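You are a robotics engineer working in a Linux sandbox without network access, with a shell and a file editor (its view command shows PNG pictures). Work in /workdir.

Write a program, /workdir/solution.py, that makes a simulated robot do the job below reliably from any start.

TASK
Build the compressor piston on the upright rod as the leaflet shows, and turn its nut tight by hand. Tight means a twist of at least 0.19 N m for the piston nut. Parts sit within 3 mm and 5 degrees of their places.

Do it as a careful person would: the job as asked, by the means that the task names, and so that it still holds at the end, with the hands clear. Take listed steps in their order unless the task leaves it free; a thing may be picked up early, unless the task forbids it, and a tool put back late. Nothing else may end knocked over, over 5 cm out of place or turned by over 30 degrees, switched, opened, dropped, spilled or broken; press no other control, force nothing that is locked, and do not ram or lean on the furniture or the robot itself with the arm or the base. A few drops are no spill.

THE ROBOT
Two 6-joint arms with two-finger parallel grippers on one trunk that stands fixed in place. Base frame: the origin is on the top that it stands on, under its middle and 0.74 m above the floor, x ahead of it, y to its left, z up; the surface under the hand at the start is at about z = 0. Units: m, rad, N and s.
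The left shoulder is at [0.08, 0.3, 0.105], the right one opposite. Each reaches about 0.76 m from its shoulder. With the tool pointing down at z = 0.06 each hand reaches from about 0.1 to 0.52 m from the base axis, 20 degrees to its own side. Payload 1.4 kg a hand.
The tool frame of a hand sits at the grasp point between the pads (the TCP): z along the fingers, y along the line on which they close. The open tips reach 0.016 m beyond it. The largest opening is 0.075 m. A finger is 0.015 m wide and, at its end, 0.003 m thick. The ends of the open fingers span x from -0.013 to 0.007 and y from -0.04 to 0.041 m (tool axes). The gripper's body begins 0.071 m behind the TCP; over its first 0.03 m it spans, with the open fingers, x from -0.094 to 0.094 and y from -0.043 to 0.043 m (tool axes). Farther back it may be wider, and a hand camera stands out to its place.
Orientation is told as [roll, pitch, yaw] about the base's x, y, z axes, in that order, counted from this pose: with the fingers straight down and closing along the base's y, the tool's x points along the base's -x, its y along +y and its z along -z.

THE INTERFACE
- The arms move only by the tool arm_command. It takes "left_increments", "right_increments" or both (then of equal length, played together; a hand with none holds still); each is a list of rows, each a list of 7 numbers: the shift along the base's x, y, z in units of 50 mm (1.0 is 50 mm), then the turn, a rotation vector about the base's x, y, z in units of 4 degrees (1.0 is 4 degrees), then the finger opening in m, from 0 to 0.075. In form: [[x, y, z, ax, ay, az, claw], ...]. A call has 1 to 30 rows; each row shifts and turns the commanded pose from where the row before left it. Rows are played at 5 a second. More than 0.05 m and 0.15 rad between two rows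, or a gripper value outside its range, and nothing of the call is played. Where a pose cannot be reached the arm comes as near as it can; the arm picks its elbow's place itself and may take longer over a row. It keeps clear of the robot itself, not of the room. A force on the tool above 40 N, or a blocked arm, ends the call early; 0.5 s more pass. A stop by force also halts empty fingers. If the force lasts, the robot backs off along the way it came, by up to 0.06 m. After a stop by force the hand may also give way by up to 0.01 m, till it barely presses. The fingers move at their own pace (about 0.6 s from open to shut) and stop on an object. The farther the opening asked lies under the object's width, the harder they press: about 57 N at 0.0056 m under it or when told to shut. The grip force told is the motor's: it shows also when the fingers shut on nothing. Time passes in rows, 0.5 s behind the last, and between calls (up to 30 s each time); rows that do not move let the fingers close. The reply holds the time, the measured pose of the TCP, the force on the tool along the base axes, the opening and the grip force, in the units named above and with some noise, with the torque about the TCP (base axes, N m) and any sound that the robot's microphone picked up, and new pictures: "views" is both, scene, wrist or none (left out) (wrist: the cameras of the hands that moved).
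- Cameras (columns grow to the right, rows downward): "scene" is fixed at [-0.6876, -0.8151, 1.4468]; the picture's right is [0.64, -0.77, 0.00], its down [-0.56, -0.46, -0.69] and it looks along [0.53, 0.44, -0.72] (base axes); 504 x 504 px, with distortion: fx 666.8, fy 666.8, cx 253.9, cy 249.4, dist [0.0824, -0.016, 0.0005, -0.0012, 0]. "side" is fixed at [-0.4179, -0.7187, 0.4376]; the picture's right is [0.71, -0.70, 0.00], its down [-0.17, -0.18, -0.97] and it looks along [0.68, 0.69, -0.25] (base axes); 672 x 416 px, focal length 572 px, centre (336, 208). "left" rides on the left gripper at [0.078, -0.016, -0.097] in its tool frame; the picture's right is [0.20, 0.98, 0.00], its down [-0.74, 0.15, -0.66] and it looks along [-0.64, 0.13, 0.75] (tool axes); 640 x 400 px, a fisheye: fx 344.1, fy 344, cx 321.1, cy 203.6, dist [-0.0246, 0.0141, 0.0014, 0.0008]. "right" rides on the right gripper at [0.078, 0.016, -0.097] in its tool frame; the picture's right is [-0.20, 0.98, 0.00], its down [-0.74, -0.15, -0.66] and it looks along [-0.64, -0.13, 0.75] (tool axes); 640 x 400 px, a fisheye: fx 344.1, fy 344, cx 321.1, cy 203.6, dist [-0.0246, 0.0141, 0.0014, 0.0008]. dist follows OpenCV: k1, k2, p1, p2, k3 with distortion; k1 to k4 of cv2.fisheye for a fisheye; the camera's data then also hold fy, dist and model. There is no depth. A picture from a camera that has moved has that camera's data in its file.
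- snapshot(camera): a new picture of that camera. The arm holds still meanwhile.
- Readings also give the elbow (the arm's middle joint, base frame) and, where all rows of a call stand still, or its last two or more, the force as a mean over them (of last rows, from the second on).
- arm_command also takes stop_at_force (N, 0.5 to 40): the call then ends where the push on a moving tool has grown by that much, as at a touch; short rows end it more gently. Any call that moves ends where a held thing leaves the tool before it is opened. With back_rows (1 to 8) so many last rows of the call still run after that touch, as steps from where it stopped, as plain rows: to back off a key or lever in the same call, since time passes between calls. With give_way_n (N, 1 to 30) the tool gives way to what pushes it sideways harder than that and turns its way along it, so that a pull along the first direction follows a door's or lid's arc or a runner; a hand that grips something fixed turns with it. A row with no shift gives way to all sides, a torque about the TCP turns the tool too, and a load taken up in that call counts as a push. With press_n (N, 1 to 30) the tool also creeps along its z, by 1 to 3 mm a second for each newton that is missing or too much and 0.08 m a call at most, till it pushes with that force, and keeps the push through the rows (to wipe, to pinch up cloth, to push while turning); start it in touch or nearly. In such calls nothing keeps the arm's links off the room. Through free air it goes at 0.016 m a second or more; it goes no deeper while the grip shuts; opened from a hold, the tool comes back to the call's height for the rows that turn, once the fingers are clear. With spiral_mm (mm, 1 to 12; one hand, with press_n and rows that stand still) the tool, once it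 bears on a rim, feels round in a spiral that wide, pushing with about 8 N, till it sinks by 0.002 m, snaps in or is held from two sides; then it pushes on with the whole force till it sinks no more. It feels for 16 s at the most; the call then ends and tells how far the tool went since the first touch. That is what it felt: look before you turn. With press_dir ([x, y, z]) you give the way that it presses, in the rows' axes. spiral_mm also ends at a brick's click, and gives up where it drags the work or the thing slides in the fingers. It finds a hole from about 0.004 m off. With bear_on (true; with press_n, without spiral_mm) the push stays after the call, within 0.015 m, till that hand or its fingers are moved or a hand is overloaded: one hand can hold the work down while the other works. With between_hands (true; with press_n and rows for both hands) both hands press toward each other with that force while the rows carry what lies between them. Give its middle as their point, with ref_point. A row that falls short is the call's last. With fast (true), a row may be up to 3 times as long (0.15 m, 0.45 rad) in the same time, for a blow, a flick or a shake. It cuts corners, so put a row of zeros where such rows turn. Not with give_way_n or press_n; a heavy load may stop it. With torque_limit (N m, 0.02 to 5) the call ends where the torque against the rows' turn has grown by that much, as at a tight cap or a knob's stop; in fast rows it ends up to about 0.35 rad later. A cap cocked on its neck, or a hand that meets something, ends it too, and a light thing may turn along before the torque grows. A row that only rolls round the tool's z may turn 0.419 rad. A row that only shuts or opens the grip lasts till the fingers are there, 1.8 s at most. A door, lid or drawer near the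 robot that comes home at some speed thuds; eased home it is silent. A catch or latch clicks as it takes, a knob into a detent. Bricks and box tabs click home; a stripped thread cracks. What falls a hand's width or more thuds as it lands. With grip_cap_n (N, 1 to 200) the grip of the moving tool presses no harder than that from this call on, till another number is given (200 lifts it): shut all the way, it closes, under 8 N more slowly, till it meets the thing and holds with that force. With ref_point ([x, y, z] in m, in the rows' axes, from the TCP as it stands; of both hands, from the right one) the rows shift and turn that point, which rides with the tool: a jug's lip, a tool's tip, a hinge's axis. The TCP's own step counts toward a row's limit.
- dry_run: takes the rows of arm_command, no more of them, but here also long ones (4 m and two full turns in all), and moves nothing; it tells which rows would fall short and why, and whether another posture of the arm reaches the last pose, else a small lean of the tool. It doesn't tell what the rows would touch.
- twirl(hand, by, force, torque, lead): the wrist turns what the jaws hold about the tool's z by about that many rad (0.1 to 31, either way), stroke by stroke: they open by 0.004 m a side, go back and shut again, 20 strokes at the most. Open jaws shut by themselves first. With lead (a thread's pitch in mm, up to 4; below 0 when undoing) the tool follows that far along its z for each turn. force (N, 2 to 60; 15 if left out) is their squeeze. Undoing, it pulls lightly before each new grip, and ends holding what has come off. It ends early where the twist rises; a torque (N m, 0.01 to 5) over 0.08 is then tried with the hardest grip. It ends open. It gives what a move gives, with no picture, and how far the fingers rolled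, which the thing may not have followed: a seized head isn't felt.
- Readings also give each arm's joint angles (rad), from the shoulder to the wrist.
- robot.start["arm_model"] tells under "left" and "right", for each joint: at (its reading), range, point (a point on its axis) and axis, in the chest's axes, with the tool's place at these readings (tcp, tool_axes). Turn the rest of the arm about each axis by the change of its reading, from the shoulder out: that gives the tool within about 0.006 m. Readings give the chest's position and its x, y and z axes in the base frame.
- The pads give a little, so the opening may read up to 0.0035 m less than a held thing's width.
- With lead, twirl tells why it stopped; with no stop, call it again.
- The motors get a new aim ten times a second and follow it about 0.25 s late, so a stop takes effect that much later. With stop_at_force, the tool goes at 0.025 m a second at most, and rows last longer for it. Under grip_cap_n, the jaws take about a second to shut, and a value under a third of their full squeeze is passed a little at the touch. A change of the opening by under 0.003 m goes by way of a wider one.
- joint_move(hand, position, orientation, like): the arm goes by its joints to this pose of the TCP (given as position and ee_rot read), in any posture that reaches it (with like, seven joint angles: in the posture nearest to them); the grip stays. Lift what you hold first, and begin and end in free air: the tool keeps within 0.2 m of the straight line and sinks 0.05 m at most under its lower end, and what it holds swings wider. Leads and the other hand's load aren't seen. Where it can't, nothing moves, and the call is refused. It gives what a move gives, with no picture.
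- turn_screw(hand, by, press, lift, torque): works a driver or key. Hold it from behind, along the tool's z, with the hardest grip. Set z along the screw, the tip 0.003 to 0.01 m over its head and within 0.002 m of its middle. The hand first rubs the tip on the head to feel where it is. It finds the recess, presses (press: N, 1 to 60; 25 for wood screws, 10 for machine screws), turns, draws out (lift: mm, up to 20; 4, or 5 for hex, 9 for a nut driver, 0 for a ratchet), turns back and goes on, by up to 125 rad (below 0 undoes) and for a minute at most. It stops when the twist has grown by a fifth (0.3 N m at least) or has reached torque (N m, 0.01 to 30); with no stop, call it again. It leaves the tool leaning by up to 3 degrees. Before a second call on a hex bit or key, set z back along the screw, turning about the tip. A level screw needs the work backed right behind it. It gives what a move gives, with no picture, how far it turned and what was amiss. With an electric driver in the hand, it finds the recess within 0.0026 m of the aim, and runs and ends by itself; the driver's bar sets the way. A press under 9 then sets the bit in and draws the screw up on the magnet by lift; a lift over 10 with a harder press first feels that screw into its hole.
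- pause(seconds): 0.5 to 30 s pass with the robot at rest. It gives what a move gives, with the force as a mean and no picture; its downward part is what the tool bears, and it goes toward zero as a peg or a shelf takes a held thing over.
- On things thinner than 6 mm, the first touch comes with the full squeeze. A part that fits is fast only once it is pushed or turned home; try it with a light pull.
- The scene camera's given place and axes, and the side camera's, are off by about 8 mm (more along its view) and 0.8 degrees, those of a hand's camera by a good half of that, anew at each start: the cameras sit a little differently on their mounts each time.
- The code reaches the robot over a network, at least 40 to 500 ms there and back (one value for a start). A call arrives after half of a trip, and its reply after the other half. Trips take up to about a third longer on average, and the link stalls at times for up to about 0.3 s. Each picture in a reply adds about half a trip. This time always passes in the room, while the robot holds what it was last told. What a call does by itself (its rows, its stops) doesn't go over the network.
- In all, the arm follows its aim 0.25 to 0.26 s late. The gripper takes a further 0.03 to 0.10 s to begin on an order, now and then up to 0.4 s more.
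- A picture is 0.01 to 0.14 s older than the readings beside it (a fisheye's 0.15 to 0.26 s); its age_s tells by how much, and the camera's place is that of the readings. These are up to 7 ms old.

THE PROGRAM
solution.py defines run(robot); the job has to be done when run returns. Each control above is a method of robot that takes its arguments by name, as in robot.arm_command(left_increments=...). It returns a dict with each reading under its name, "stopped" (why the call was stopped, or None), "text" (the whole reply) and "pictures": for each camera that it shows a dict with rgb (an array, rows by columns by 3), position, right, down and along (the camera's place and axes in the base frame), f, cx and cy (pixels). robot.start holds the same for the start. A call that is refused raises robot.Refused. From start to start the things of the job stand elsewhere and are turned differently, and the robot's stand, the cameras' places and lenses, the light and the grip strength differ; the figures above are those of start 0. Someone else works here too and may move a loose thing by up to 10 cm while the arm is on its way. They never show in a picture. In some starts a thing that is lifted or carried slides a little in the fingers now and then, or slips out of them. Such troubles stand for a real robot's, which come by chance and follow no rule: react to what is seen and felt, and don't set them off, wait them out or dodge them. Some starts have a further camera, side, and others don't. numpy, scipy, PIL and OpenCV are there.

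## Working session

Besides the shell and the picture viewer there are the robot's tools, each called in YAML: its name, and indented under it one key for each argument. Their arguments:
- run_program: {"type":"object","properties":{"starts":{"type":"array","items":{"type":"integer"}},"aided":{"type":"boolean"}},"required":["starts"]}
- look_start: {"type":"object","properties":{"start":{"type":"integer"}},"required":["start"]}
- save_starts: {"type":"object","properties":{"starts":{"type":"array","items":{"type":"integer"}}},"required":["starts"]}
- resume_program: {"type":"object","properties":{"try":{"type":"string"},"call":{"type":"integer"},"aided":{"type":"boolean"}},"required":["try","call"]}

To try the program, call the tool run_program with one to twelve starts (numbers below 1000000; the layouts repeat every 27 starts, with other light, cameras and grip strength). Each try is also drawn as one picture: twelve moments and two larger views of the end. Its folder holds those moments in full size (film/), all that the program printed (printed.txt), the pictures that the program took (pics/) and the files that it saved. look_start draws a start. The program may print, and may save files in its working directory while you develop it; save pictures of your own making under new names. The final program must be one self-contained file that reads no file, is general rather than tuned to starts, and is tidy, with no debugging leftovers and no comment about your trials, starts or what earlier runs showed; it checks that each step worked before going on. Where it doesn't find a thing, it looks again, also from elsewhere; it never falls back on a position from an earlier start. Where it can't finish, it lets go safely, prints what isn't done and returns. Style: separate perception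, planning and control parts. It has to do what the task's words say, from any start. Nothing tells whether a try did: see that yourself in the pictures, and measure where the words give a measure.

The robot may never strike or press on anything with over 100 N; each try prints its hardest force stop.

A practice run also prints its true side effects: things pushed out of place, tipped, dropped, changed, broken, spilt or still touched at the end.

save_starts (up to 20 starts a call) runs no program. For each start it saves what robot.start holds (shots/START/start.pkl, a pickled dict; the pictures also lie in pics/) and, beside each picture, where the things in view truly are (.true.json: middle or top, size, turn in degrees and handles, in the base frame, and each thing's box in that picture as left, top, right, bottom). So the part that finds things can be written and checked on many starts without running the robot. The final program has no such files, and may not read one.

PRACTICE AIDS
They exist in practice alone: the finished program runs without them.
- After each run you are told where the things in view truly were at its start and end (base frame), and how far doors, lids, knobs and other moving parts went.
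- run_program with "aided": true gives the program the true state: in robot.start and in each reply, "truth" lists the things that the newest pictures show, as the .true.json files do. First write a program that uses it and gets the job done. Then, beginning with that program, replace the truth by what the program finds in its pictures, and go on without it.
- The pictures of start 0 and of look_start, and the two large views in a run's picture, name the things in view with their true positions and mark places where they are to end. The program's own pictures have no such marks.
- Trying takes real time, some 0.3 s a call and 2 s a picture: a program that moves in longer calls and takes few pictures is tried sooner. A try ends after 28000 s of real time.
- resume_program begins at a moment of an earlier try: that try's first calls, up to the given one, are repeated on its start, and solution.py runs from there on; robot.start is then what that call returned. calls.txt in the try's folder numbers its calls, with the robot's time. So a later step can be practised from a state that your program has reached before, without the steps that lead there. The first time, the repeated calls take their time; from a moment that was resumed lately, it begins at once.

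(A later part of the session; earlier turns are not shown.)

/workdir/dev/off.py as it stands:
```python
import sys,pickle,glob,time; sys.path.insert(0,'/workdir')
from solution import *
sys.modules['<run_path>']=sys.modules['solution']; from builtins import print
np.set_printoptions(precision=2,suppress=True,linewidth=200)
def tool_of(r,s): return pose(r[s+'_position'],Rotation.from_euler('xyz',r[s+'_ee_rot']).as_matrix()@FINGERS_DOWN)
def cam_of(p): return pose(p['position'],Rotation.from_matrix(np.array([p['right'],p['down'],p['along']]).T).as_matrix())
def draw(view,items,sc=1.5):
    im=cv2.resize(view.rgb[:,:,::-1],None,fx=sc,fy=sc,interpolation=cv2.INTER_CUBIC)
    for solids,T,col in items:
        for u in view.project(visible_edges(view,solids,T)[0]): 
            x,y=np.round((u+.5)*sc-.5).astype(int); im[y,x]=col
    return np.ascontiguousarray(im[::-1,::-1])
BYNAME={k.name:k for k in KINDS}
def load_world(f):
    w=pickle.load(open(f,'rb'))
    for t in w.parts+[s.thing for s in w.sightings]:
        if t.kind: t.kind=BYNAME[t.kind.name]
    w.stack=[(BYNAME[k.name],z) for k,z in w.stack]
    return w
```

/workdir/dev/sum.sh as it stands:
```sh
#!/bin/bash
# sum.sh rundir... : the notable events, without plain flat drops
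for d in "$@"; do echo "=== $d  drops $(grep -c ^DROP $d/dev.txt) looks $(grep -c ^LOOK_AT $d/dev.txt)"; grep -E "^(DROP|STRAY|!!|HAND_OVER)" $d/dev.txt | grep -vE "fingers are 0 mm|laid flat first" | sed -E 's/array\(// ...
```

```bash
cd /workdir; cat src/e_planning.py
```

```text
# =============================================================================================
# Planning
# =============================================================================================

# ---- Keeping clear: the arm is modelled as balls (rows of x, y, z, radius), the things as columns ----

# Slices of a finger: z in the tool frame, x of its far edge, and its thickness.
FINGER_SLICES = [(0.0157, -0.008, 0.003), (0.002, -0.018, 0.005), (-0.012, -0.028, 0.0075), (-0.026, -0.038, 0.013),
                 (-0.040, -0.050, 0.020), (-0.047, -0.068, 0.023), (-0.053, -0.094, 0.025)]


def finger_balls(opening):
    rows = []
    for z, far, thick in FINGER_SLICES:
        rim = [(x, thick) for x in np.linspace(TIP[0], far, 2 + int((TIP[0] - far) / 0.016))] + [(TIP[0], 0.0), (far, 0.0)]
        rows += [(x, sign * (opening / 2 + y), z, 0.0) for sign in (1, -1) for x, y in rim]
    return np.array(rows)


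def palm_balls():
    return np.array([(x, y, -0.068, 0.008) for x in np.linspace(-0.087, -0.001, 9) for y in np.linspace(-0.036, 0.036, 7)])


def body_balls(side):
    """The gripper's body, its wrist and its camera."""
    rows = [(x, y, -0.083, 0.018) for x in (-0.077, -0.044, -0.011) for y in (-0.026, 0.0, 0.026)]
    rows += [(-0.044, 0.0, z, 0.033) for z in (-0.12, -0.15, -0.18)]
    rows += [(0.078, -0.016, -0.097, 0.018), (0.05, -0.016, -0.112, 0.012), (0.022, -0.012, -0.125, 0.012)]
    return np.array(rows) * [1, SIDES[side], 1, 1]


def link_balls(points):
    """The upper arm and the forearm, from the points on the joints' axes."""
    shares = np.linspace(0.0, 1.0, 7)[:, None]
    upper, fore = (points[..., None, i, :] * (1 - shares) + points[..., None, i + 1, :] * shares for i in (1, 2))
    centres = np.concatenate([upper, fore, points[..., 4:5, :]], -2)
    return np.concatenate([centres, np.full(centres.shape[:-1] + (1,), 0.04)], -1)


def load_balls(kind, hold):
    """A part that is held at a pose in the tool frame."""
    rim = np.vstack([circle(kind.radius, height, 10)[0] for height in (0.0, kind.height)] + [np.zeros(3)])
    return np.c_[apply(hold, rim), np.zeros(len(rim))]


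def placed(T, balls):
    centres = apply(T, balls[:, :3])
    return np.concatenate([centres, np.broadcast_to(balls[:, 3:], centres.shape[:-1] + (1,))], -1)


def gap_between(balls, others):
    apart = np.linalg.norm(balls[..., :, None, :3] - others[..., None, :, :3], axis=-1)
    return (apart - balls[..., :, None, 3] - others[..., None, :, 3]).min((-1, -2))


def gap_to_column(balls, across, top):
    """The least gap between balls and a column, given their level distance from its wall."""
    above = balls[..., 2] - top
    outside = np.hypot(np.maximum(across, 0.0), np.maximum(above, 0.0))
    return (outside + np.minimum(np.maximum(across, above), 0.0) - balls[..., 3]).min(-1)


def gap_to_fingers(tool, opening, balls):
    """The least gap between balls and the solid fingers, for things so thin that they might pass between the fingers' balls."""
    x, y, z = np.moveaxis(apply(inverse(tool), balls[:, :3]), -1, 0)
    levels, far, thick = np.transpose(FINGER_SLICES[::-1])
    out = np.abs(y) - opening / 2
    beyond = np.maximum([np.interp(z, levels, far) - x, -out, -0.07 - z], [x - TIP[0], out - np.interp(z, levels, thick), z - TIP[2]])
    return (np.linalg.norm(np.maximum(beyond, 0.0), axis=0) - balls[:, 3]).min(-1)


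def other_side(side):
    return next(name for name in SIDES if name != side)


class Scene:
    """The obstacles for one arm: all that is known on the table, and the other arm in its given posture."""
    TRUNK = [(np.zeros(3), 0.06, 0.12), (np.array([-0.04, 0.0, 0.0]), 0.05, 0.7)]

    def __init__(self, world, side, other_joints, without=None, fingers_may_meet=False):
        self.world, self.side, self.arm = world, side, world.arms[side]
        tool, points, _ = world.arms[other_side(side)].linkage(other_joints)
        fingers = [] if fingers_may_meet else [placed(tool, finger_balls(OPEN)[::6] + [0, 0, 0, 0.015])]
        self.other = np.vstack([link_balls(points), placed(tool, body_balls(other_side(side))), *fingers])
        self.leaflet = world.leaflet_distance()
        self.columns = self.TRUNK + [(arm.chain.base, 0.045, 0.06) for arm in world.arms.values()]
        self.columns += [(part.middle, part.kind.radius, part.outline[:, 2].max()) for part in world.parts if part is not without]
        if world.fixture:
            self.columns += [(world.fixture.place, radius, top) for radius, top in
                             ((0.026 if world.stack else 0.016, world.stack_top), (0.007, SHOULDER), (0.0055, ROD_TOP))]

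    def gap_to_things(self, balls):
        gaps = [gap_to_column(balls, np.linalg.norm(balls[..., :2] - place[:2], axis=-1) - radius, top)
                for place, radius, top in self.columns]
        if self.world.fixture:
            local = np.abs(apply(inverse(self.world.fixture.pose), balls[..., :3])[..., :2])
            for box in (PLATE, (BLOCK[0] + 0.008, BLOCK[1] + 0.008, BLOCK[2])):
                beyond = local - box[:2]
                across = np.linalg.norm(np.maximum(beyond, 0.0), axis=-1) + np.minimum(beyond.max(-1), 0.0)
                gaps.append(gap_to_column(balls, across, box[2]))
        gaps.append(gap_to_column(balls, on_grid(self.leaflet, leaflet_foot(balls[..., :3])), LEAFLET_HEIGHT))
        return np.min(gaps, 0)

    def blocks_sight(self, eyes, spot):
        """For each camera place, whether a known thing stands between it and a spot."""
        lines = spot + np.linspace(0.1, 0.9, 25)[:, None] * (eyes[..., None, :] - spot)
        return self.gap_to_things(np.concatenate([lines, np.zeros(lines.shape[:-1] + (1,))], -1)) < 0.0

    def gaps(self, q, opening=None, load=None):
        """The arm's least gaps in each posture, to the things and to the robot. With no opening, the fingers are left out."""
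        tool, points, _ = self.arm.linkage(q + self.arm.error(q))
        links, body, palm = link_balls(points), placed(tool, body_balls(self.side)), placed(tool, palm_balls())
        extras = [balls for balls in (opening and finger_balls(opening), load) if balls is not None]
        hand = np.concatenate([body, palm] + [placed(tool, balls) for balls in extras], -2)
        coarse = np.concatenate([body] + [placed(tool, balls[::3]) for balls in extras], -2)
        shoulder = np.array([[*self.arm.chain.base[:2], z, 0.06] for z in (0.02, 0.07)])
        to_things = [(body[..., 2] - body[..., 3]).min(-1) + 0.003, self.gap_to_things(hand),
                     self.gap_to_things(links[..., 3:, :]) - 0.01]
        if opening and self.world.fixture:
            rod = np.array([[0.0, 0.0, z, 0.006] for z in np.arange(ROD_TOP - 0.003, self.world.stack_top, -0.006)])
            to_things.append(gap_to_fingers(tool, opening, placed(self.world.fixture.pose, rod)))
        to_robot = [gap_between(links, self.other) - 0.02, gap_between(coarse, self.other) - 0.02,
                    gap_between(coarse, shoulder) - 0.018, gap_between(coarse, links[..., :5, :]) - 0.015]
        return np.stack([np.min(to_things, 0), np.min(to_robot, 0)])

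    def clearance(self, q, opening=None, load=None):
        return self.gaps(q, opening, load).min(0)

    def rate(self, poses, opening=None, load=None):
        """Postures for rows of poses, and a score for each row: 0 at best, minus infinity where it can't be done."""
        q, room = self.arm.solve(poses)
        room, gaps = room.min(-1), np.full((2, len(q)), -1.0)
        reached = room > 0.05
        if reached.any():
            gaps[:, reached] = self.gaps(q[reached], opening, load).min(-1)
        score = 100 * np.minimum(gaps - 0.013, 0.0).sum(0) + 4 * np.minimum(room - 0.22, 0.0) - 3.0 * (gaps[1] < 0.002)
        return q, np.where((gaps[0] > 0.002) & (gaps[1] > -0.015), score, -np.inf)


# ---- Poses ----

LEANS = np.array([-0.3, -0.15, 0.0, 0.15, 0.3, 0.38, 0.46, 0.54, 0.62, 0.7, 0.78, 0.84])
TABLE_LEANS, TABLE_ROLL = (-0.35, 0.84), 0.55
HOVER, STANDOFF, RAISE, NUT_OPENING = 0.022, 0.04, 0.04, 0.043
SURVEY = [(0.3, 0.30, 0.17, 0.2, 0.0), (0.4, 0.19, 0.16, 0.0, 0.1), (-0.15, 0.17, 0.14, -0.05, 0.0), (-0.7, 0.17, 0.16, 0.05, 0.0),
          (-1.1, 0.17, 0.15, 0.0, -0.5), (-0.75, 0.22, 0.24, 0.4, 0.0), (-0.2, 0.30, 0.22, 0.35, 0.0), (0.2, 0.36, 0.08, 0.6, 0.0)]
PARKED = (0.9, 0.25, 0.22, 0.3, 0.0)
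DETOURS = [(0.3, 0.12, 0.4), (0.2, 0.14, 0.1), (0.14, 0.165, 0.12), (0.4, 0.13, 0.6), (0.22, 0.22, 0.3), (0.32, 0.26, 0.55),
           (0.42, 0.26, 0.7), (0.3, 0.32, 0.9)]


def polar_pose(arm, side, outward, radius, height, lean, twist):
    """A tool pose told from an arm's own base, with angles counted away from the robot's middle."""
    sign = SIDES[side]
    return pose(arm.chain.base + radius * heading(sign * outward) + height * UP, attitude(sign * (outward + twist), lean))


def parked_posture(world, side):
    return world.arms[side].solve(polar_pose(world.arms[side], side, *PARKED))[0]


def grip_pose(kind, place, yaw, lean):
    """The tool poses at which the fingertips straddle an upright part."""
    axes = attitude(yaw, lean)
    share = np.interp(lean, [-0.3, 0.3], [0.15, 0.85])[..., None]
    contact = np.einsum("...ij,...j->...i", axes, share * TIP + (1 - share) * FAR_TIP)
    lowest = np.minimum(axes[..., 2, :] @ TIP, axes[..., 2, :] @ FAR_TIP)
    return pose(place - contact * [1, 1, 0] + np.multiply.outer(kind.grip_height - lowest, UP), axes)


def rim_pose(kind, yaw, lean):
    """The tool poses, in a part's own frame, at which the pads meet its widest rim from any side."""
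    axes = attitude(yaw, lean)
    return pose(kind.solids[0].high / 2 * UP - axes @ PAD, axes)


def face_pose(kind, around, sign):
    """The tool poses, in a part's own frame, at which the pads meet its two faces from any side."""
    axes = rotation(np.multiply.outer(around, UP)) @ np.array([[0.0, 0.0, 1.0], [sign, 0.0, 0.0], [0.0, sign, 0.0]])
    return pose(kind.height / 2 * UP - (kind.radius - 0.008) * axes[..., 2] - axes @ PAD, axes)


def backed_off(tool, height=STANDOFF, slant=0.5):
    """The tool drawn up and back, squarely to the line on which its fingers close."""
    way, closing = UP - slant * heading(yaw_of(tool)), tool[..., :3, 1]
    return shifted(tool, height * (way - (way * closing).sum(-1, keepdims=True) * closing))


def drawn_back(tool, distance):
    return tool @ pose(-distance * UP)


def carrying(hold, place, yaw):
    """The tool poses that put a held part upright at a place, with the fingers pointing toward yaw."""
    axes = rotation(np.multiply.outer(yaw - yaw_of(hold[:3, :3].T), UP)) @ hold[:3, :3].T
    return pose(place - axes @ hold[:3, 3], axes)


def usual_hold(kind, lean):
    return inverse(grip_pose(kind, np.zeros(3), 0.0, lean))


def opening_for(width):
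    return min(OPEN, width + 0.019)


def righting(hold):
    """The least turn in the tool frame that takes a held part's axis to where up can be for a hand at the table."""
    axis = hold[:3, 2]
    lean = np.clip(np.arctan2(-axis[0] + 0.06 * abs(axis[1]), -axis[2] + 0.2 * abs(axis[1])), *TABLE_LEANS)
    roll = np.clip(np.arcsin(np.clip(axis[1], -1.0, 1.0)), -TABLE_ROLL, TABLE_ROLL)
    up = np.array([-np.sin(lean) * np.cos(roll), np.sin(roll), -np.cos(lean) * np.cos(roll)])
    return Rotation.align_vectors([up], [axis])[0]


def needs_handover(kind, hold):
    return kind.is_carrier and righting(hold).magnitude() > 0.6 and abs(hold[1, 2]) < 0.5


def resting_frame(kind, width, hold):
    """The frame in the tool that meets the table when a held part is set down, as nearly upright as may be."""
    if righting(hold).magnitude() > righting(hold @ kind.flip).magnitude() + 0.3 * kind.is_carrier:
        hold = hold @ kind.flip
    axes = righting(hold).as_matrix() @ hold[:3, :3]
    points, middle = np.vstack([apply(hold, kind.rims), finger_balls(opening_for(width))[:, :3]]), kind.middle(hold)
    return pose(middle + ((points - middle) @ axes[:, 2]).min() * axes[:, 2], axes)


# ---- Choices ----

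@dataclass
class Grip:
    """A way to take a part: the tool's pose in the part's frame, and the width that the jaws meet there."""
    side: str
    part: Thing
    local: np.ndarray
    width: float
    score: float

    @property
    def pose(self):
        return self.part.pose @ self.local

    @property
    def opening(self):
        return opening_for(self.width) if self.part.lies_flat else self.width + 0.013

    def likeness(self, other):
        step = difference(self.pose, other.pose)
        return (self.side == other.side and np.linalg.norm(step[:3]) < 0.025) * np.exp(-(step[3:] @ step[3:]) / 0.3 ** 2)


def working_scene(world, side, without=None):
    return Scene(world, side, parked_posture(world, other_side(side)), without)


def plan_mounting(scene, kind, hold):
    """The best yaw at which to lower a held part onto the rod, and its score."""
    world = scene.world
    turns = np.linspace(-0.75, 0.75, 7)
    yaws = scene.arm.chain.bearing(world.fixture.place) + turns
    heights = np.linspace(world.seat_of(kind), ROD_TOP + HOVER, 3)
    _, score = scene.rate(np.stack([carrying(hold, world.fixture.place + z * UP, yaws) for z in heights], 1))
    score = score - 0.5 * np.abs(turns)
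    return yaws[score.argmax()], score.max()


@dataclass
class Strokes:
    """How the nut is turned: the hand, which leans, swings clockwise round the rod from the first yaw to the last."""
    side: str
    lean: float
    first: float
    last: float

    def pose(self, place, yaw):
        return grip_pose(NUT, place + 0.002 * UP, yaw, self.lean)

    def start_for(self, spin):
        """The earliest yaw at which the jaws meet two flats of the nut."""
        return min(self.first, self.first + 0.15 - (self.first + 0.15 - spin) % (np.pi / 3))


def plan_strokes(world, nut):
    """The arm, lean and range of yaw that give the widest strokes with ease, or None."""
    best = (-np.inf, None)
    for side, arm in world.arms.items():
        scene, yaws = working_scene(world, side, nut), arm.chain.bearing(nut.place) + np.radians(np.arange(90, -91, -5))
        for lean in LEANS[LEANS > 0.2]:
            way = Strokes(side, lean, 0.0, 0.0)
            tools = np.stack([way.pose(world.fixture.place + z * UP, yaws) for z in (world.stack_top + 0.01, THREAD_TOP + 0.01)], 1)
            score = scene.rate(tools, NUT_OPENING)[1]
            for steps, worth in ((26, 3.0), (23, 2.7), (14, 0.0)):
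                windows = np.lib.stride_tricks.sliding_window_view(score, steps + 1)
                eases = windows.min(1) + windows.mean(1) + worth - lean
                start = eases.argmax()
                best = max(best, (eases[start], replace(way, first=yaws[start], last=yaws[start + steps])), key=lambda entry: entry[0])
    return best[1]


def lean_worth(world, side, kind):
    """What each lean of a grip is worth: most if it lets the part go straight onto the rod with ease."""
    scene, worth = working_scene(world, side), {lean: -3.5 - 0.5 * abs(lean - 0.3) for lean in LEANS}
    for lean in LEANS[LEANS > 0.2]:
        worth[lean] = max(worth[lean], plan_mounting(scene, kind, usual_hold(kind, lean))[1] - 0.8 * lean)
    return worth


def flat_grips(scene, part, worth):
    """The grips from above for a part that lies flat, each worth as much as its lean."""
    bearing, spin = scene.arm.chain.bearing(part.place), spin_of(part.pose)
    turns = np.linspace(-1.6, 1.6, 17)
    if part.kind is NUT:
        turns = wrapped(spin - bearing, np.pi / 3) + np.arange(-2, 3) * np.pi / 3
    return [Grip(scene.side, part, grip_pose(part.kind, np.zeros(3), bearing + turn - spin, lean), part.kind.grip_width, worth[lean])
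            for turn in turns for lean in LEANS]


def stray_grips(scene, part):
    """The grips for a part that lies in any way. Those that make it easy to set it upright are worth most."""
    kind, yaws, grips = part.kind, np.arange(24) * np.pi / 12, []
    ways = [(grip_pose(kind, lift * UP, yaws, np.full(24, lean)), kind.grip_width, -150.0 * lift)
            for lift in (0.0, 0.003) for lean in LEANS]
    ways += [(rim_pose(kind, yaws, np.full(24, lean)), 2 * kind.radius, -0.7) for lean in np.arange(-3.1, 3.1, 0.15)]
    ways += [(face_pose(kind, np.arange(48) * np.pi / 24, sign), kind.height, -0.7) for sign in (1.0, -1.0)]
    for poses, width, worth in ways:
        for local in poses[(part.pose @ poses)[:, 2, 2] < -0.45]:
            grip, hold = Grip(scene.side, part, local, width, 0.0), kind.way_up(inverse(local), -UP)
            effort = 2.5 if needs_handover(kind, hold) else 3.0 * righting(hold).magnitude()
            grip.score = 20.0 + worth - effort - 1.5 * abs(grip.pose[2, 1]) - grip.pose[2, 2]
            if apply(grip.pose, finger_balls(grip.opening)[:, :3])[:, 2].min() > 0.001:
                grips.append(grip)
    return grips


def rate_grips(scene, grips):
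    """Those of a part's grips that the arm can do, with their ease and the camera's view added to their scores."""
    rated = []
    for opening in {grip.opening for grip in grips}:
        chosen = [grip for grip in grips if grip.opening == opening]
        part, tools = chosen[0].part, np.stack([grip.pose for grip in chosen])
        lift = max(RAISE, scene.world.is_over_stack(part.middle) * (ROD_TOP + HOVER - part.place[2]))
        ways = np.stack([tools, backed_off(tools, 0.02), backed_off(tools), shifted(tools, lift * UP)], 1)
        turns = wrapped(yaw_of(tools) - scene.arm.chain.bearing(part.place))
        hidden = scene.blocks_sight((ways[:, :3] @ scene.arm.mount)[..., :3, 3], part.middle).mean(1)
        eases = scene.rate(ways, opening)[1] - 0.25 * turns ** 2 - hidden
        rated += [replace(grip, score=grip.score + ease) for grip, ease in zip(chosen, eases) if ease > -np.inf]
    return rated


def plan_grips(world, kind, tried):
    """The ways to take a part of a kind, best first. Those that let it go straight onto the rod rank higher."""
    grips = []
    for side in SIDES:
        worth = lean_worth(world, side, kind)
        for part in world.loose(kind):
            scene = working_scene(world, side, part)
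            grips += rate_grips(scene, flat_grips(scene, part, worth) if part.lies_flat else stray_grips(scene, part))
    if not grips:
        scenes = [(working_scene(world, side, part), part) for side in SIDES for part in world.loose(kind)]
        grips = [grip for scene, part in scenes for grip in rate_grips(scene, stray_grips(scene, part))]
    return sorted(grips, key=lambda grip: 2.0 * sum(grip.likeness(other) for other in tried) - grip.score)


def plan_handover(world, side, kind, width, hold):
    """How a held carrier can pass to the other hand: the giver's posture and the taker's pose in the part's frame, or None."""
    toward = -SIDES[side] * np.array([0.9, 1.3, 1.7, 2.1])
    axes = np.array([tipped(tilt, way) @ rotation(spin * UP) for tilt in (0.7, 1.0, 1.3, 1.6, 1.9) for way in toward
                     for spin in np.arange(12) * np.pi / 6])
    parts = np.vstack([pose(place, axes) for place in ([0.2, 0.0, 0.22], [0.3, 0.0, 0.27], [0.4, 0.0, 0.24])])
    q, eases = working_scene(world, side).rate((parts @ inverse(hold))[:, None], width, load_balls(kind, hold))
    turn, lean = combinations(np.radians([-120, -90, -60, 60, 90, 120]), LEANS[5::2])
    takes = grip_pose(kind, np.zeros(3), yaw_of(inverse(hold)) + turn, lean)
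    worth = np.array([*map(lean_worth(world, other_side(side), kind).get, lean)])
    best = (-np.inf, None)
    for i in np.flatnonzero(eases > max(-3.0, eases.max() - 1.0)):
        scene, tool = Scene(world, other_side(side), q[i, 0], fingers_may_meet=True), parts[i] @ takes
        postures, score = scene.rate(np.stack([tool, drawn_back(tool, STANDOFF)], 1), opening_for(kind.grip_width))
        twist = np.abs(postures[:, 0] - scene.arm.chain.home)[:, 4:].sum(1) + np.abs(q[i, 0] - world.arms[side].chain.home)[4:].sum()
        score = score + eases[i] - 2.0 * np.cos(turn) ** 2 + 0.5 * worth - 0.6 * lean - 0.3 * twist
        best = max(best, (score.max(), (q[i, 0], takes[score.argmax()])), key=lambda entry: entry[0])
    return best[1]


def plan_set_down(scene, kind, width, hold):
    """A free spot for a held part from where it is easy to take again, and the hand's yaw there; or None."""
    chain, sign = scene.arm.chain, SIDES[scene.side]
    outward, radius = combinations(np.linspace(-1.1, 0.2, 14), np.linspace(0.21, 0.42, 8))
    spots = chain.base + radius[:, None] * heading(sign * outward)
    approach = spots[:, None] - np.multiply.outer([0.0, 0.06, 0.12], heading(sign * outward)).swapaxes(0, 1)
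    free = scene.gap_to_things(np.concatenate([approach, np.zeros(approach.shape[:-1] + (1,))], -1) + [0, 0, 0.001, 0])
    on_table = on_grid(cv2.erode(scene.world.bare.astype(np.uint8), np.ones((25, 25))), spots) > 0
    tool = carrying(resting_frame(kind, width, hold), spots, sign * outward)
    _, score = scene.rate(np.stack([tool, backed_off(tool), shifted(tool, RAISE * UP)], 1), opening_for(width), load_balls(kind, hold))
    score = score + 20 * np.minimum(free, 0.06) - 3 * np.abs(radius - 0.35) - 2.0 * ~on_table
    return (spots[score.argmax()], sign * outward[score.argmax()]) if score.max() > -np.inf else None


def plan_looks(world, spot, earlier):
    """Arms and postures with a good view of a spot, best first. Places far from the earlier cameras rank higher."""
    looks = []
    turn, lean, distance = combinations(np.linspace(-1.5, 1.5, 7), np.arange(-0.7, 0.9, 0.25), [0.2, 0.27, 0.36])
    for side, arm in world.arms.items():
        axes = attitude(arm.chain.bearing(spot) + turn, lean)
        sight = axes @ arm.mount[:3, :3] @ np.array([0.0, -0.3, 0.95])
        eyes = spot - distance[:, None] * sight
        tool, scene = pose(eyes - axes @ arm.mount[:3, 3], axes), working_scene(world, side)
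        q, score = scene.rate(tool[:, None], OPEN)
        hidden = scene.blocks_sight(eyes, spot + 0.01 * UP)
        known = np.max([0.0 * turn] + [np.exp(-((eyes - eye) ** 2).sum(1) / 0.1 ** 2) for eye in earlier], 0)
        score = score - 0.3 * np.abs(turn) - 3 * distance - sight[:, 2] - 2.0 * hidden - known
        looks += [(score[i], side, q[i, 0]) for i in np.flatnonzero((score > -np.inf) & (tool[:, 2, 3] > 0.08))]
    return [look[1:] for look in sorted(looks, key=lambda look: -look[0])[:4]]


def plan_watch(world, side, busy_postures):
    """Postures from which an arm's camera sees the rod from the side while the other arm works there, best first."""
    arm, rod = world.arms[side], world.fixture.place
    turn, lean, distance = combinations(np.linspace(-0.9, 0.9, 13), [0.3, 0.45, 0.6], [0.23, 0.26, 0.3, 0.34])
    yaw = arm.chain.bearing(rod) + turn
    axes = attitude(yaw, lean)
    tool = pose(rod + 0.115 * UP - distance[:, None] * (axes @ arm.mount[:3, 2]) - axes @ arm.mount[:3, 3], axes)
    rated = [Scene(world, side, busy).rate(tool[:, None], OPEN) for busy in busy_postures]
    across = np.abs(np.cos(yaw - yaw_of(world.arms[other_side(side)].true_tool(busy_postures[0]))))
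    score = np.min([score for _, score in rated], 0) - 1.5 * across ** 2 - 0.2 * np.abs(turn) - 6 * distance - np.abs(lean - 0.5)
    postures = []
    while score.max() > -6.0 and len(postures) < 4:
        best = score.argmax()
        postures.append(rated[0][0][best, 0])
        score[np.abs(turn - turn[best]) < 0.35] = -np.inf
    return postures


# ---- Paths ----

def between(a, b, spacing):
    return np.linspace(a, b, 2 + int(np.abs(b - a).max() / spacing))


def plan_route(scene, start, goal, opening, load, margin):
    """Postures that lead from start to goal along straight lines in joint space, a margin clear of things; or None."""
    chain = scene.arm.chain
    ends = scene.clearance(np.stack([start, goal]), opening, load)

    def is_clear(a, b):
        path = between(a, b, 0.025)
        far = np.linalg.norm(path[:, None] - np.stack([start, goal]), axis=-1)
        needed = np.minimum(margin, (ends - 0.002 + 0.03 * far).min(1))
        height = scene.arm.true_tool(path)[:, 2, 3]
        return np.all(scene.clearance(path, opening, load) >= needed) and height.min() > min(0.05, height[0], height[-1]) - 0.005

    if is_clear(start, goal):
        return [goal]
    raised = chain.solve(np.stack([polar_pose(scene.arm, scene.side, 0.0, *shape, 0.0) for shape in DETOURS]))[0]
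    vias = [np.r_[turn, q[1:]] for q in raised for turn in (start[0], (start[0] + goal[0]) / 2, goal[0])]
    for end in (start, goal):
        tool = chain.forward(end)[0]
        q, room = chain.solve(np.stack([shifted(tool, 0.06 * UP), shifted(tool, 0.13 * UP), backed_off(tool, 0.08),
                                        shifted(tool, -0.07 * heading(yaw_of(tool))), drawn_back(tool, 0.07)]), end)
        vias += list(q[room > 0.03])
    nodes = np.array([start, goal] + vias)
    nodes = nodes[np.r_[True, True, scene.clearance(nodes[2:], opening, load) > 0.7 * margin]]
    lengths = np.linalg.norm((nodes[:, None] - nodes) * [1.0, 1.0, 1.0, 0.6, 0.4, 0.3], axis=-1) + 0.1
    lengths[0, 1], passed = 0.0, set()
    while True:
        before = dijkstra(lengths, indices=0, return_predecessors=True)[1]
        if before[1] < 0:
            return None
        route = [1]
        while route[0] != 0:
            route.insert(0, before[route[0]])
        for a, b in zip(route, route[1:]):
            if (a, b) not in passed and not is_clear(nodes[a], nodes[b]):
                lengths[a, b] = 0.0
                break
            passed.add((a, b))
        else:
            return list(nodes[route[1:]])
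```

```bash
cd /workdir; W=170 dev/sum.sh runs/024_start1 runs/024_start9 runs/024_start14 runs/024_start15 runs/024_start0
```

```text
=== runs/024_start1  drops 4 looks 17
DROP2 tall carrier at 162 width 0.0
STRAY tall carrier [281.2 -45.1 76.6] rel [-0.1 0.2 66.6] tilt 2
!! short carrier: the left arm's move ended early: stopped in row 1 (left hand: the held thing left the tool; the commanded pose is now the measured one
DROP short carrier 9/10 stack 2 ([285., -50., 93.], [ 3. , -4.4, 93. ], 0
STRAY short carrier [281.1 -46.8 94.8] rel [-0.7 -1. 88.1] tilt 2
STRAY short carrier [ 21.1 -68.3 4.2] rel [-261.1 -23.1 -2.5] tilt 2
!! short carrier: the right arm's move ended early: right hand out of reach, approached as far as the arm can: row 1 (row 1: the arm would meet the robot's body; short by
!! short carrier: there is no room for the fingers after all
!! short carrier: the right arm's move ended early: right hand out of reach, approached as far as the arm can: row 1 (row 1: the arm would meet the robot's body; short by
!! short carrier: the right arm's move ended early: right hand out of reach, approached as far as the arm can: row 27 (row 27: the arm would meet the robot's body; short 
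!! short carrier: the right arm's move ended early: right hand out of reach, approached as far as the arm can: row 1 (row 1: the arm would meet the robot's body; short by
!! short carrier: the right arm's move ended early: right hand out of reach, approached as far as the arm can: row 9 (row 9: the arm would meet the robot's body; short by
!! short carrier: the right arm's move ended early: right hand out of reach, approached as far as the arm can: row 1 (row 1: the arm would meet the robot's body; short by
!! short carrier: the right arm's move ended early: right hand out of reach, approached as far as the arm can: row 9 (row 9: the arm would meet the robot's body; short by
!! short carrier: the right arm's move ended early: right hand out of reach, approached as far as the arm can: row 1 (row 1: the arm would meet the robot's body; short by
!! short carrier: the right arm's move ended early: right hand out of reach, approached as far as the arm can: row 11 (row 11: the arm would meet the robot's body; short 
!! short carrier: the right arm's move ended early: right hand out of reach, approached as far as the arm can: row 2 (row 2: the arm would meet the robot's body; short by
!! short carrier: the right arm's move ended early: right hand out of reach, approached as far as the arm can: row 9 (row 9: the arm would meet the robot's body; short by
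!! short carrier: the right arm's move ended early: right hand out of reach, approached as far as the arm can: row 1 (row 1: the arm would meet the robot's body; short by
!! Not done, as the short carrier could not be mounted. Still to be mounted or tightened: short carrier, breaker ring, tall carrier, rider band, end plate, piston nut
=== runs/024_start9  drops 1 looks 113
DROP tall carrier 12/14 stack 0 ([ 1831., -1001., -730.], [ 1485.6, -1017.4, -730. ], 0
!! sealing ring: the left arm's move ended early: stopped in row 10 (left hand: the held thing left the tool; the commanded pose is now the measured one
STRAY sealing ring [503.9 153.4 4.2] rel [168.7 152.8 0.2] tilt 1
!! Not done, as time cap. Still to be mounted or tightened: sealing ring, short carrier, breaker ring, tall carrier, rider band, end plate, piston nut
=== runs/024_start14  drops 5 looks 91
!! tall carrier: it is no longer where it was
DROP rider band 9/11 stack 1 ([ 298., -226., 10.], [ -49.1, -284.6, 10. ], 174
STRAY rider band [ 310.2 -216.7 10.2] rel [ -28.8 -276.1 3.2] tilt 5
!! rider band: the right arm's move ended early: right hand out of reach, approached as far as the arm can: row 1 (row 1: the arm would meet the robot's body; short by 0.
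DROP2 short carrier at 159 width 11.2
!! short carrier: it is not gripped as it should be: the fingers are 11 mm apart
STRAY short carrier [338.3 61.4 107.6] rel [ -1.1 0.7 101. ] tilt 3
DROP2 short carrier at 159 width 10.9
!! short carrier: it is not gripped as it should be: the fingers are 11 mm apart
STRAY short carrier [339.8 61.4 118.4] rel [ 0.1 0.7 111.7] tilt 2
STRAY breaker ring [347.2 72.7 124.3] rel [ 7.5 11.2 120.4] tilt 10
STRAY breaker ring [677.6 202.7 5.8] rel [338. 141.9 1.8] tilt 0
STRAY breaker ring [679.8 202.5 5.9] rel [340.1 141.9 1.9] tilt 1
!! breaker ring: there is no way to take it as it seems to lie
STRAY breaker ring [680.4 199.6 5.2] rel [340.6 139. 1.2] tilt 0
STRAY breaker ring [678.5 201.3 5.9] rel [338.8 140.6 1.9] tilt 0
!! Not done, as time cap. Still to be mounted or tightened: breaker ring, tall carrier, rider band, end plate, piston nut
=== runs/024_start15  drops 6 looks 62
DROP2 short carrier at 160 width 10.8
!! short carrier: it is not gripped as it should be: the fingers are 11 mm apart
STRAY short carrier [325.2 -49.8 93.5] rel [ 0.1 0.1 86.8] tilt 3
DROP2 tall carrier at 171 width 0.0
STRAY tall carrier [324.6 -49.3 136.1] rel [ -0.7 0.7 126.1] tilt 2
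DROP2 end plate at 165 width 10.9
!! end plate: it is not gripped as it should be: the fingers are 11 mm apart
STRAY end plate [324.6 -48.2 151.3] rel [ -0.5 1.4 146.8] tilt 0
DROP piston nut 12/14 stack 11 ([ 564., -132., 14.], [238.9, -82.5, 14. ], 54
!! Not done, as time cap. Still to be mounted or tightened: piston nut
=== runs/024_start0  drops 1 looks 124
DROP tall carrier 12/13 stack 0 ([-1065., -946., -730.], [-1356.4, -891. , -730. ], 180
!! tall carrier: the left arm's move ended early: stopped in row 1 (left hand: the held thing left the tool; the commanded pose is now the measured one
!! Not done, as time cap. Still to be mounted or tightened: tall carrier, rider band, short carrier, sealing ring, short carrier, sealing ring, short carrier, breaker rin
```

```bash
cd /workdir; cat dev/t41.py; cat dev/t35.py; cat dev/t22.py; cat dev/show.py; ls runs/024_start15 | head -40; tail -30 runs/024_start15/dev.txt | cut -c1-200
```

```text
# views that show a point
import sys
args=sys.argv[1:]; sys.argv=['x',args[0]]
from show import *
p=np.array(eval(args[1])); first=int(args[2])
for k,v in V.items():
    if v[0]<first: continue
    view=view_of(k); u=view.project(p); d=view.camera[:3,3]-p
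    if sample(view.clear,u[None],0.0)[0]>0.9 and np.linalg.norm(d)<0.5: print(k,np.round(view.lens.size-u),'dist %.2f elev %.0f'%(np.linalg.norm(d),np.degrees(np.arcsin(d[2]/np.linalg.norm(d)))))
# stray finder on logged views: t35.py run state kind key...
import sys
args=sys.argv[1:]; sys.argv=['x',args[0]]
from show import *
from t22 import load_state
w=load_state(args[0]+'/state_%s.pkl'%args[1]); kind=[k for k in KINDS if k.name.startswith(args[2])][0]; ims=[]
for key in args[3:]:
    v=view_of(key); w.fixture.pose=V[key][3]; w.parts=[Thing(BYNAME[k],T) for k,T in V[key][7] if k!=kind.name]; w.note_bare_table(v); t0=time.time()
    fs=w.find_strays(v,kind)
    print(key,'%.1fs'%(time.time()-t0),len(fs),*['%s tilt %.0f sup %.2f sc %.1f |'%(np.round(kind.middle(f.fit.pose)*1000),np.degrees(tilt_of(f.fit.pose)),f.fit.support,f.score) for f in fs[:3]])
    im=draw(v,[(kind.solids,f.fit.pose,(0,255,0)) for f in fs[:1]],1.0); m=unexplained(v,kind,w.fixture.pose,w.known_regions(v)+[(w.leaflet_region(v),PAPER)])[1][::-1,::-1]
    ims.append(np.hstack([im,(m[...,None]*[255,255,255]).astype(np.uint8)]))
cv2.imwrite('dev/t.png',cv2.resize(np.vstack(ims[:4]),None,fx=0.8,fy=0.8,interpolation=cv2.INTER_AREA))
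from off import *
def load_state(f):
    w=pickle.load(open(f,'rb'))[0]
    for t in w.parts+[s.thing for s in w.sightings]:
        if t.kind: t.kind=BYNAME[t.kind.name]
    w.stack=[(BYNAME[k.name],z) for k,z in w.stack]
    if w.bare.shape[1]==387: w.bare=np.pad(w.bare,((0,0),(40,40)))
    return w
if __name__=='__main__':
    w=load_state('runs/015_start1/state_10.pkl')
    print(w.fixture.place,[(p.kind.name,p.place) for p in w.parts])
    part=w.loose(END_PLATE)[0]
    for side in SIDES:
        sc=working_scene(w,side,part); b=sc.arm.chain.bearing(part.place); print(side,sc.arm.chain.radius(part.place))
        for lean in (-0.45,-0.3,-0.15,0,0.15,0.3,0.46,0.62,0.78):
            row=[]
            for turn in np.linspace(-1.6,1.6,9):
                tool=grip_pose(END_PLATE,part.place,b+turn,lean)
                q,room=sc.arm.solve(np.stack([tool,backed_off(tool),shifted(tool,RAISE*UP)]))
                g=sc.clearance(q,opening_for(END_PLATE)).min() if room.min()>-1 else np.nan
                row.append('%5.2f/%4.0f'%(room.min(),g*1000))
            print('%5.2f'%lean,*row)
# show.py rundir call [call...] : draws the program's beliefs on logged pictures
from off import *
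d=sys.argv[1]; L=pickle.load(open(d+'/log.pkl','rb')); V={'%d%s'%(v[0],v[1][0]):v for v in pickle.load(open(d+'/views.pkl','rb'))}
def pic(i,s): p=dict(L[i]['pictures'][s]); p['rgb']=cv2.imdecode(p['rgb'],1); return p
def view_of(key):
    i,s,cam,fix,stack,held,mount,parts=V[key]; p=pic(i,s); v=View(Station(s,None,cam),Lens(p),p['rgb'],L[i][s+'_width']).develop(mount); return v
if __name__=='__main__':
    ims=[]; crop='c' in sys.argv; bare='b' in sys.argv
    for i in [k for a in sys.argv[2:] for k in V if k==a or k[:-1]==a]:
        _,s,cam,fix,stack,held,mount,parts=V[i]; v=view_of(i)
        items=[(FIXTURE+[x for k,z in stack for x in lifted(BYNAME[k].solids,z)],fix,(0,255,255))]+[(BYNAME[k].solids,T,(0,255,0)) for k,T in parts]
        if held: items.append((BYNAME[held[0]].solids,cam@held[1],(255,0,255)))
        im=draw(v,[] if bare else items,2.0 if crop else 1.0)
        if crop:
            c=(v.lens.size-v.lens.project(held[1][:3,3] if held else apply(inverse(mount),[[0,0,0.02]])[0]))*2; x,y=int(np.clip(c[0],190,1090)),int(np.clip(c[1],130,500)); im=im[y-130:y+170,x-190:x+190]
        ims.append(cv2.putText(np.ascontiguousarray(im),str(i),(5,18),0,.6,(0,255,255),2))
    n=4 if crop else 2
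    while len(ims)%n and len(ims)>n: ims.append(ims[0]*0)
    cv2.imwrite('dev/t.png',np.vstack([np.hstack(ims[i:i+n]) for i in range(0,len(ims),n)]))
calls.txt
dev.txt
film
film.png
log.pkl
pics
printed.txt
solution.py
start.pkl
state_0.pkl
state_1.pkl
state_10.pkl
state_11.pkl
state_2.pkl
state_3.pkl
state_4.pkl
state_5.pkl
state_6.pkl
state_7.pkl
state_8.pkl
state_9.pkl
views.pkl
Traceback (most recent call last):
  File "solution.py", line 2495, in g
    try: f(*a)
         ~^^^^
  File "solution.py", line 2095, in build
    self.assemble()
    ~~~~~~~~~~~~~^^
  File "solution.py", line 2099, in assemble
    self.install(kind)
    ~~~~~~~~~~~~^^^^^^
  File "solution.py", line 2476, in g
    _say(name.upper(), say(*a, **k)); return f(*a, **k)
                                             ~^^^^^^^^^
  File "solution.py", line 2108, in install
    self.search(lambda: not world.missing(), world.from_last_loss)
    ~~~~~~~~~~~^^^^^^^^^^^^^^^^^^^^^^^^^^^^^^^^^^^^^^^^^^^^^^^^^^^
  File "solution.py", line 2476, in g
    _say(name.upper(), say(*a, **k)); return f(*a, **k)
                                             ~^^^^^^^^^
  File "solution.py", line 2010, in search
    view, found = self.look_at(stray.middle if stray else spots[best])
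                  ~~~~~~~~~~~~^^^^^^^^^^^^^^^^^^^^^^^^^^^^^^^^^^^^^^^^
  File "solution.py", line 2560, in _capped
    if time.time() - _T0 > 3800: raise RuntimeError('time cap')
                                 ^^^^^^^^^^^^^^^^^^^^^^^^^^^^^^
RuntimeError: time cap

!! Not done, as time cap. Still to be mounted or tightened: piston nut
EMPTY_HANDS 
  #527 t1763 r F[1 0 1] Tz0.00 w74.8 lag[ 0  1  1 -1  2  4]  
```

```bash
cd /workdir; cat dev/log_tail.py; cat dev/build.py
```

```text
import pickle, time, traceback, builtins
np.set_printoptions(precision=1, suppress=True, linewidth=220)
_LOG, _TXT, _B = [], [], [None]
def _say(*a): _TXT.append(' '.join(str(x) for x in a))
def print(*a): _say('!!', *a); builtins.print(str(' '.join(map(str, a)))[:110])
class _Tap:
    def __init__(s, robot): s.robot, s.start, s.Refused = robot, robot.start, robot.Refused; _LOG.append(s.slim(robot.start, {}))
    def slim(s, r, k):
        r = dict(r, args=k); r['pictures'] = {n: dict(p, rgb=cv2.imencode('.png', p['rgb'], [cv2.IMWRITE_PNG_COMPRESSION, 1])[1]) for n, p in r.get('pictures', {}).items() if n in SIDES}; return r
    def __getattr__(s, name):
        def call(**k):
            r = getattr(s.robot, name)(**k); _LOG.append(s.slim(r, k)); return r
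        return call
def _state(b, hand):
    s = '#%d t%.0f %s F%s Tz%.2f w%.1f lag%s' % (len(_LOG) - 1, b.link.reply['time_s'], hand.side[0], np.round(hand.reading('force')).astype(int), hand.reading('wrist_torque')[2], hand.reading('width') * 1000, np.round(difference(hand.read, hand.aim) * 1000).astype(int))
    if b.held and b.held.hand is hand and b.world.fixture:
        T = b.held_pose
        if np.linalg.norm(T[:2, 3] - b.world.fixture.place[:2]) < 0.02: s += ' part%s tilt%s' % ((T[:3, 3] - b.world.fixture.place) * 1000, np.degrees(T[:2, 2]))
    return s
def _wrap(cls, name, after):
    f = getattr(cls, name)
    def g(*a, **k):
        out = f(*a, **k); after(out, *a, **k); return out
    setattr(cls, name, g)
_fit_aloft = fit_aloft
def fit_aloft(view, kind, expected, *a):
    f = _fit_aloft(view, kind, expected, *a)
    if f: _say('   aloft %s sup %.2f seen %.2f moved' % (view.station.side[0], f.support, f.seen), (f.pose[:3, 3] - expected[:3, 3]) * 1000, np.degrees(f.pose[:2, 2] - expected[:2, 2]))
    else: _say('   aloft None', view.station.side[0])
    return f
def _keep(w, view, part=None):
    if w.fixture is not None: _B.append((len(_LOG) - 1, view.station.side, view.camera.copy(), w.fixture.pose, [(k.name, z) for k, z in w.stack], part, w.arms[view.station.side].mount, [(p.kind.name, p.pose) for p in w.parts]))
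def _truth(kind, T):
    ts = [t for t in _LOG[-1].get('truth', []) if t['name'] == kind.name]
    t = min(ts, key=lambda t: np.linalg.norm(t['centre'] - T[:3, 3]), default=None)
    return t and 'TRUE %s tilt %s' % ((np.array(t['centre']) - kind.height / 2 * UP) * 1000, t['tilt'])
_take_in = World.take_in
def _ti(w, view, blockers=()):
    before, n = view.camera.copy(), list(w.parts); out = _take_in(w, view, blockers); held = _B[0].held
    ref = before[:3, 3] + 0.125 * before[:3, 2]
    _say('   view found', len(out), 'fix' * (w.fixture in out), 'shift', (apply(view.camera @ inverse(before), [ref])[0] - ref) * 1000,
         *['NEW %s %s' % (p.kind.name, p.place[:2] * 1000) for p in w.parts if p not in n], *['GONE %s %s' % (p.kind.name, p.place[:2] * 1000) for p in n if p not in w.parts])
    _keep(w, view, held and (held.kind.name, held.seen_as.copy()))
    return out
World.take_in = _ti
def _tri(T, w, views, kind, expected):
    for v in views: _keep(w, v, (kind.name, inverse(v.camera) @ (expected if T is None else T)))
    if T is not None: _say('   #%d TRI' % (len(_LOG) - 1), (T[:3, 3] - w.fixture.place) * 1000, np.degrees(T[:2, 2]), 'moved', (T[:3, 3] - expected[:3, 3]) * 1000, 'chi', np.array([(s.misfit()[0] ** 2).sum() for s in w.sightings if s.station in [v.station for v in views] and s.thing not in w.parts]), _truth(kind, T))
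_wrap(World, 'triangulate', _tri)
_wrap(Hand, 'play', lambda out, hand, *a, **k: _say(' ', _state(_B[0], hand), 'pic' * ('views' in k), out or ''))
def _before(cls, name, say):
    f = getattr(cls, name)
    def g(*a, **k):
        _say(name.upper(), say(*a, **k)); return f(*a, **k)
    setattr(cls, name, g)
_before(Builder, 'pick', lambda b, g: '%s %s at %s tilt %.0f w %.0f lean %.2f yaw %.2f score %.1f' % (g.part.kind.name, g.side, g.part.place * 1000, np.degrees(tilt_of(g.part.pose)), g.width * 1000, np.arctan2(-g.local[2, 0], -g.local[2, 2]), yaw_of(g.pose), g.score))
for _n in ('empty_hands', 'hand_over', 'receive', 'tighten', 'set_down', 'rub', 'line_up', 'slide_down', 'let_go', 'carry_over', 'survey', 'search'): _before(Builder, _n, lambda *a, **k: '')
def _save(b, kind):
    pickle.dump((b.world, {s: (h.aim, h.opening) for s, h in b.hands.items()}, len(_LOG) - 1), open('state_%d.pkl' % len(b.world.stack), 'wb')); _flush()
    return '%s after call %d' % (kind.name, len(_LOG) - 1)
def _flush(): open('dev.txt', 'w').write('\n'.join(_TXT))
_before(Builder, 'install', _save)
def _nut(b, hand, strokes):
    t = [t for t in _LOG[-1].get('truth', []) if t['name'] == NUT.name]
    return 'z %.1f spin %.0f' % (b.world.nut.place[2] * 1000, np.degrees(spin_of(b.world.nut.pose))), t and (t[0]['centre'][2] - 0.0065, t[0]['yaw'], t[0]['tilt'])
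_wrap(Builder, 'grip_nut', lambda out, b, *a, **k: _say('NUT', 'yaw %.0f' % np.degrees(out), *_nut(b, *a, **k)))
_wrap(Builder, 'turn_nut', lambda out, b, hand, *a, **k: _say('    twist %.2f yaw %.1f' % (b.twist(hand), np.degrees(yaw_of(b.tool(hand))))))
_wrap(World, 'sight_stray', lambda p, w, *a: p and _say('STRAY', p.kind.name, p.middle * 1000, 'rel', (p.place - w.fixture.place) * 1000, 'tilt %.0f' % np.degrees(tilt_of(p.pose)), _truth(p.kind, p.pose)))
_before(Worker, 'look_at', lambda b, spot: spot * 1000)
_build0 = Builder.build
def _guard(f):
    def g(*a):
        try: f(*a)
        except Exception: _say(traceback.format_exc()); raise
    return g
_ps = plan_strokes
def plan_strokes(*a): r = _ps(*a); _say('STROKES', r); return r
_RESUME = globals().get('_RESUME')
if _RESUME:
    def _build(b):
        b.world, aims, _ = pickle.load(open(_RESUME, 'rb')); names = {k.name: k for k in KINDS}
        for t in b.world.parts + [s.thing for s in b.world.sightings]:
            if t.kind: t.kind = names[t.kind.name]
        b.world.stack = [(names[k.name], z) for k, z in b.world.stack]
        if b.world.bare.shape[1] == 387: b.world.bare = np.pad(b.world.bare, ((0, 0), (40, 40)))
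        for s, h in b.hands.items(): h.aim, h.opening = aims[s]
        globals().get('_AFTER', lambda b: None)(b)
        b.assemble()
    Builder.build = _build
    def _hand(h, link, side, f=Hand.__init__):
        now, link.reply = link.reply, pickle.load(open(_RESUME.rsplit('/', 1)[0] + '/start.pkl', 'rb')); f(h, link, side); link.reply = now
    Hand.__init__ = _hand
Builder.build = _guard(Builder.build)
_init = Builder.__init__
def _bi(b, robot): _B[0] = b; _init(b, robot)
Builder.__init__ = _bi
_run = run
def run(robot):
    t0, c0 = time.time(), time.process_time()
    import sys, types; m = sys.modules[World.__module__] = types.ModuleType(World.__module__); m.__dict__.update(globals())
    pickle.dump(pickle.load(open(_RESUME.rsplit('/', 1)[0] + '/start.pkl', 'rb')) if _RESUME else robot.start, open('start.pkl', 'wb'))
    try: _run(_Tap(robot))
    except Exception: print(traceback.format_exc()[-100:]); _say(traceback.format_exc())
    b = _B[0]
    builtins.print('built', b.world and len(b.world.stack), 'sim %.0f real %.0f cpu %.0f calls %d' % (b.link.reply['time_s'], time.time() - t0, time.process_time() - c0, len(_LOG)))
    open('dev.txt', 'w').write('\n'.join(_TXT)); pickle.dump(_LOG, open('log.pkl', 'wb')); pickle.dump(_B[1:], open('views.pkl', 'wb'))
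import glob,sys
src=''.join(open(f).read() for f in sorted(glob.glob('/workdir/src/*.py')))
tail=''.join(("_RESUME = '/workdir/%s'\n"%f) if f.endswith('.pkl') else open(f).read() for f in sys.argv[1:])
open('/workdir/solution.py','w').write(src.rstrip('\n')+'\n'+('\n\n'+tail if tail else ''))
```

```bash
cd /workdir; export OMP_NUM_THREADS=1; python dev/build.py; grep -n "DROP piston" runs/024_start15/dev.txt; grep -A2 "DROP piston" runs/024_start15/dev.txt | cut -c1-200;  PYTHONPATH=dev:$PYTHONPATH python dev/t41.py runs/024_start15 "[0.564,-0.132,0.014]" 330 | head -30
```

```text
593:DROP piston nut 12/14 stack 11 t 831 -> (array([ 564., -132.,   14.]), array([238.9, -82.5,  14. ]), 54)
DROP piston nut 12/14 stack 11 t 831 -> (array([ 564., -132.,   14.]), array([238.9, -82.5,  14. ]), 54)
!! piston nut: it is not gripped as it should be: the fingers are 0 mm apart
EMPTY_HANDS 
339r [500. 268.] dist 0.41 elev 37
351l [231. 282.] dist 0.48 elev 33
354r [491. 298.] dist 0.45 elev 35
356r [109. 194.] dist 0.34 elev 19
359r [ 94. 164.] dist 0.32 elev 14
366r [108. 190.] dist 0.32 elev 18
376l [235. 288.] dist 0.49 elev 34
379r [591. 319.] dist 0.30 elev 40
381r [518. 165.] dist 0.47 elev 24
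383r [625. 214.] dist 0.35 elev 24
385r [524. 139.] dist 0.42 elev 19
391r [487. 309.] dist 0.46 elev 37
394l [115. 223.] dist 0.37 elev 23
402l [401. 266.] dist 0.31 elev 28
405r [310. 275.] dist 0.28 elev 31
419r [126. 295.] dist 0.23 elev 38
441r [ 63. 334.] dist 0.31 elev 37
447r [425. 290.] dist 0.26 elev 34
456r [295. 286.] dist 0.27 elev 46
459l [485. 286.] dist 0.37 elev 13
472r [168. 238.] dist 0.26 elev 33
475l [482. 260.] dist 0.49 elev 10
```

```bash
cd /workdir; export OMP_NUM_THREADS=1; PYTHONPATH=dev:$PYTHONPATH python dev/t35.py runs/024_start15 11 piston 405r 419r 447r 456r
```

```text
405r 8.7s 0
419r 5.6s 0
447r 11.0s 0
456r 12.8s 0
```

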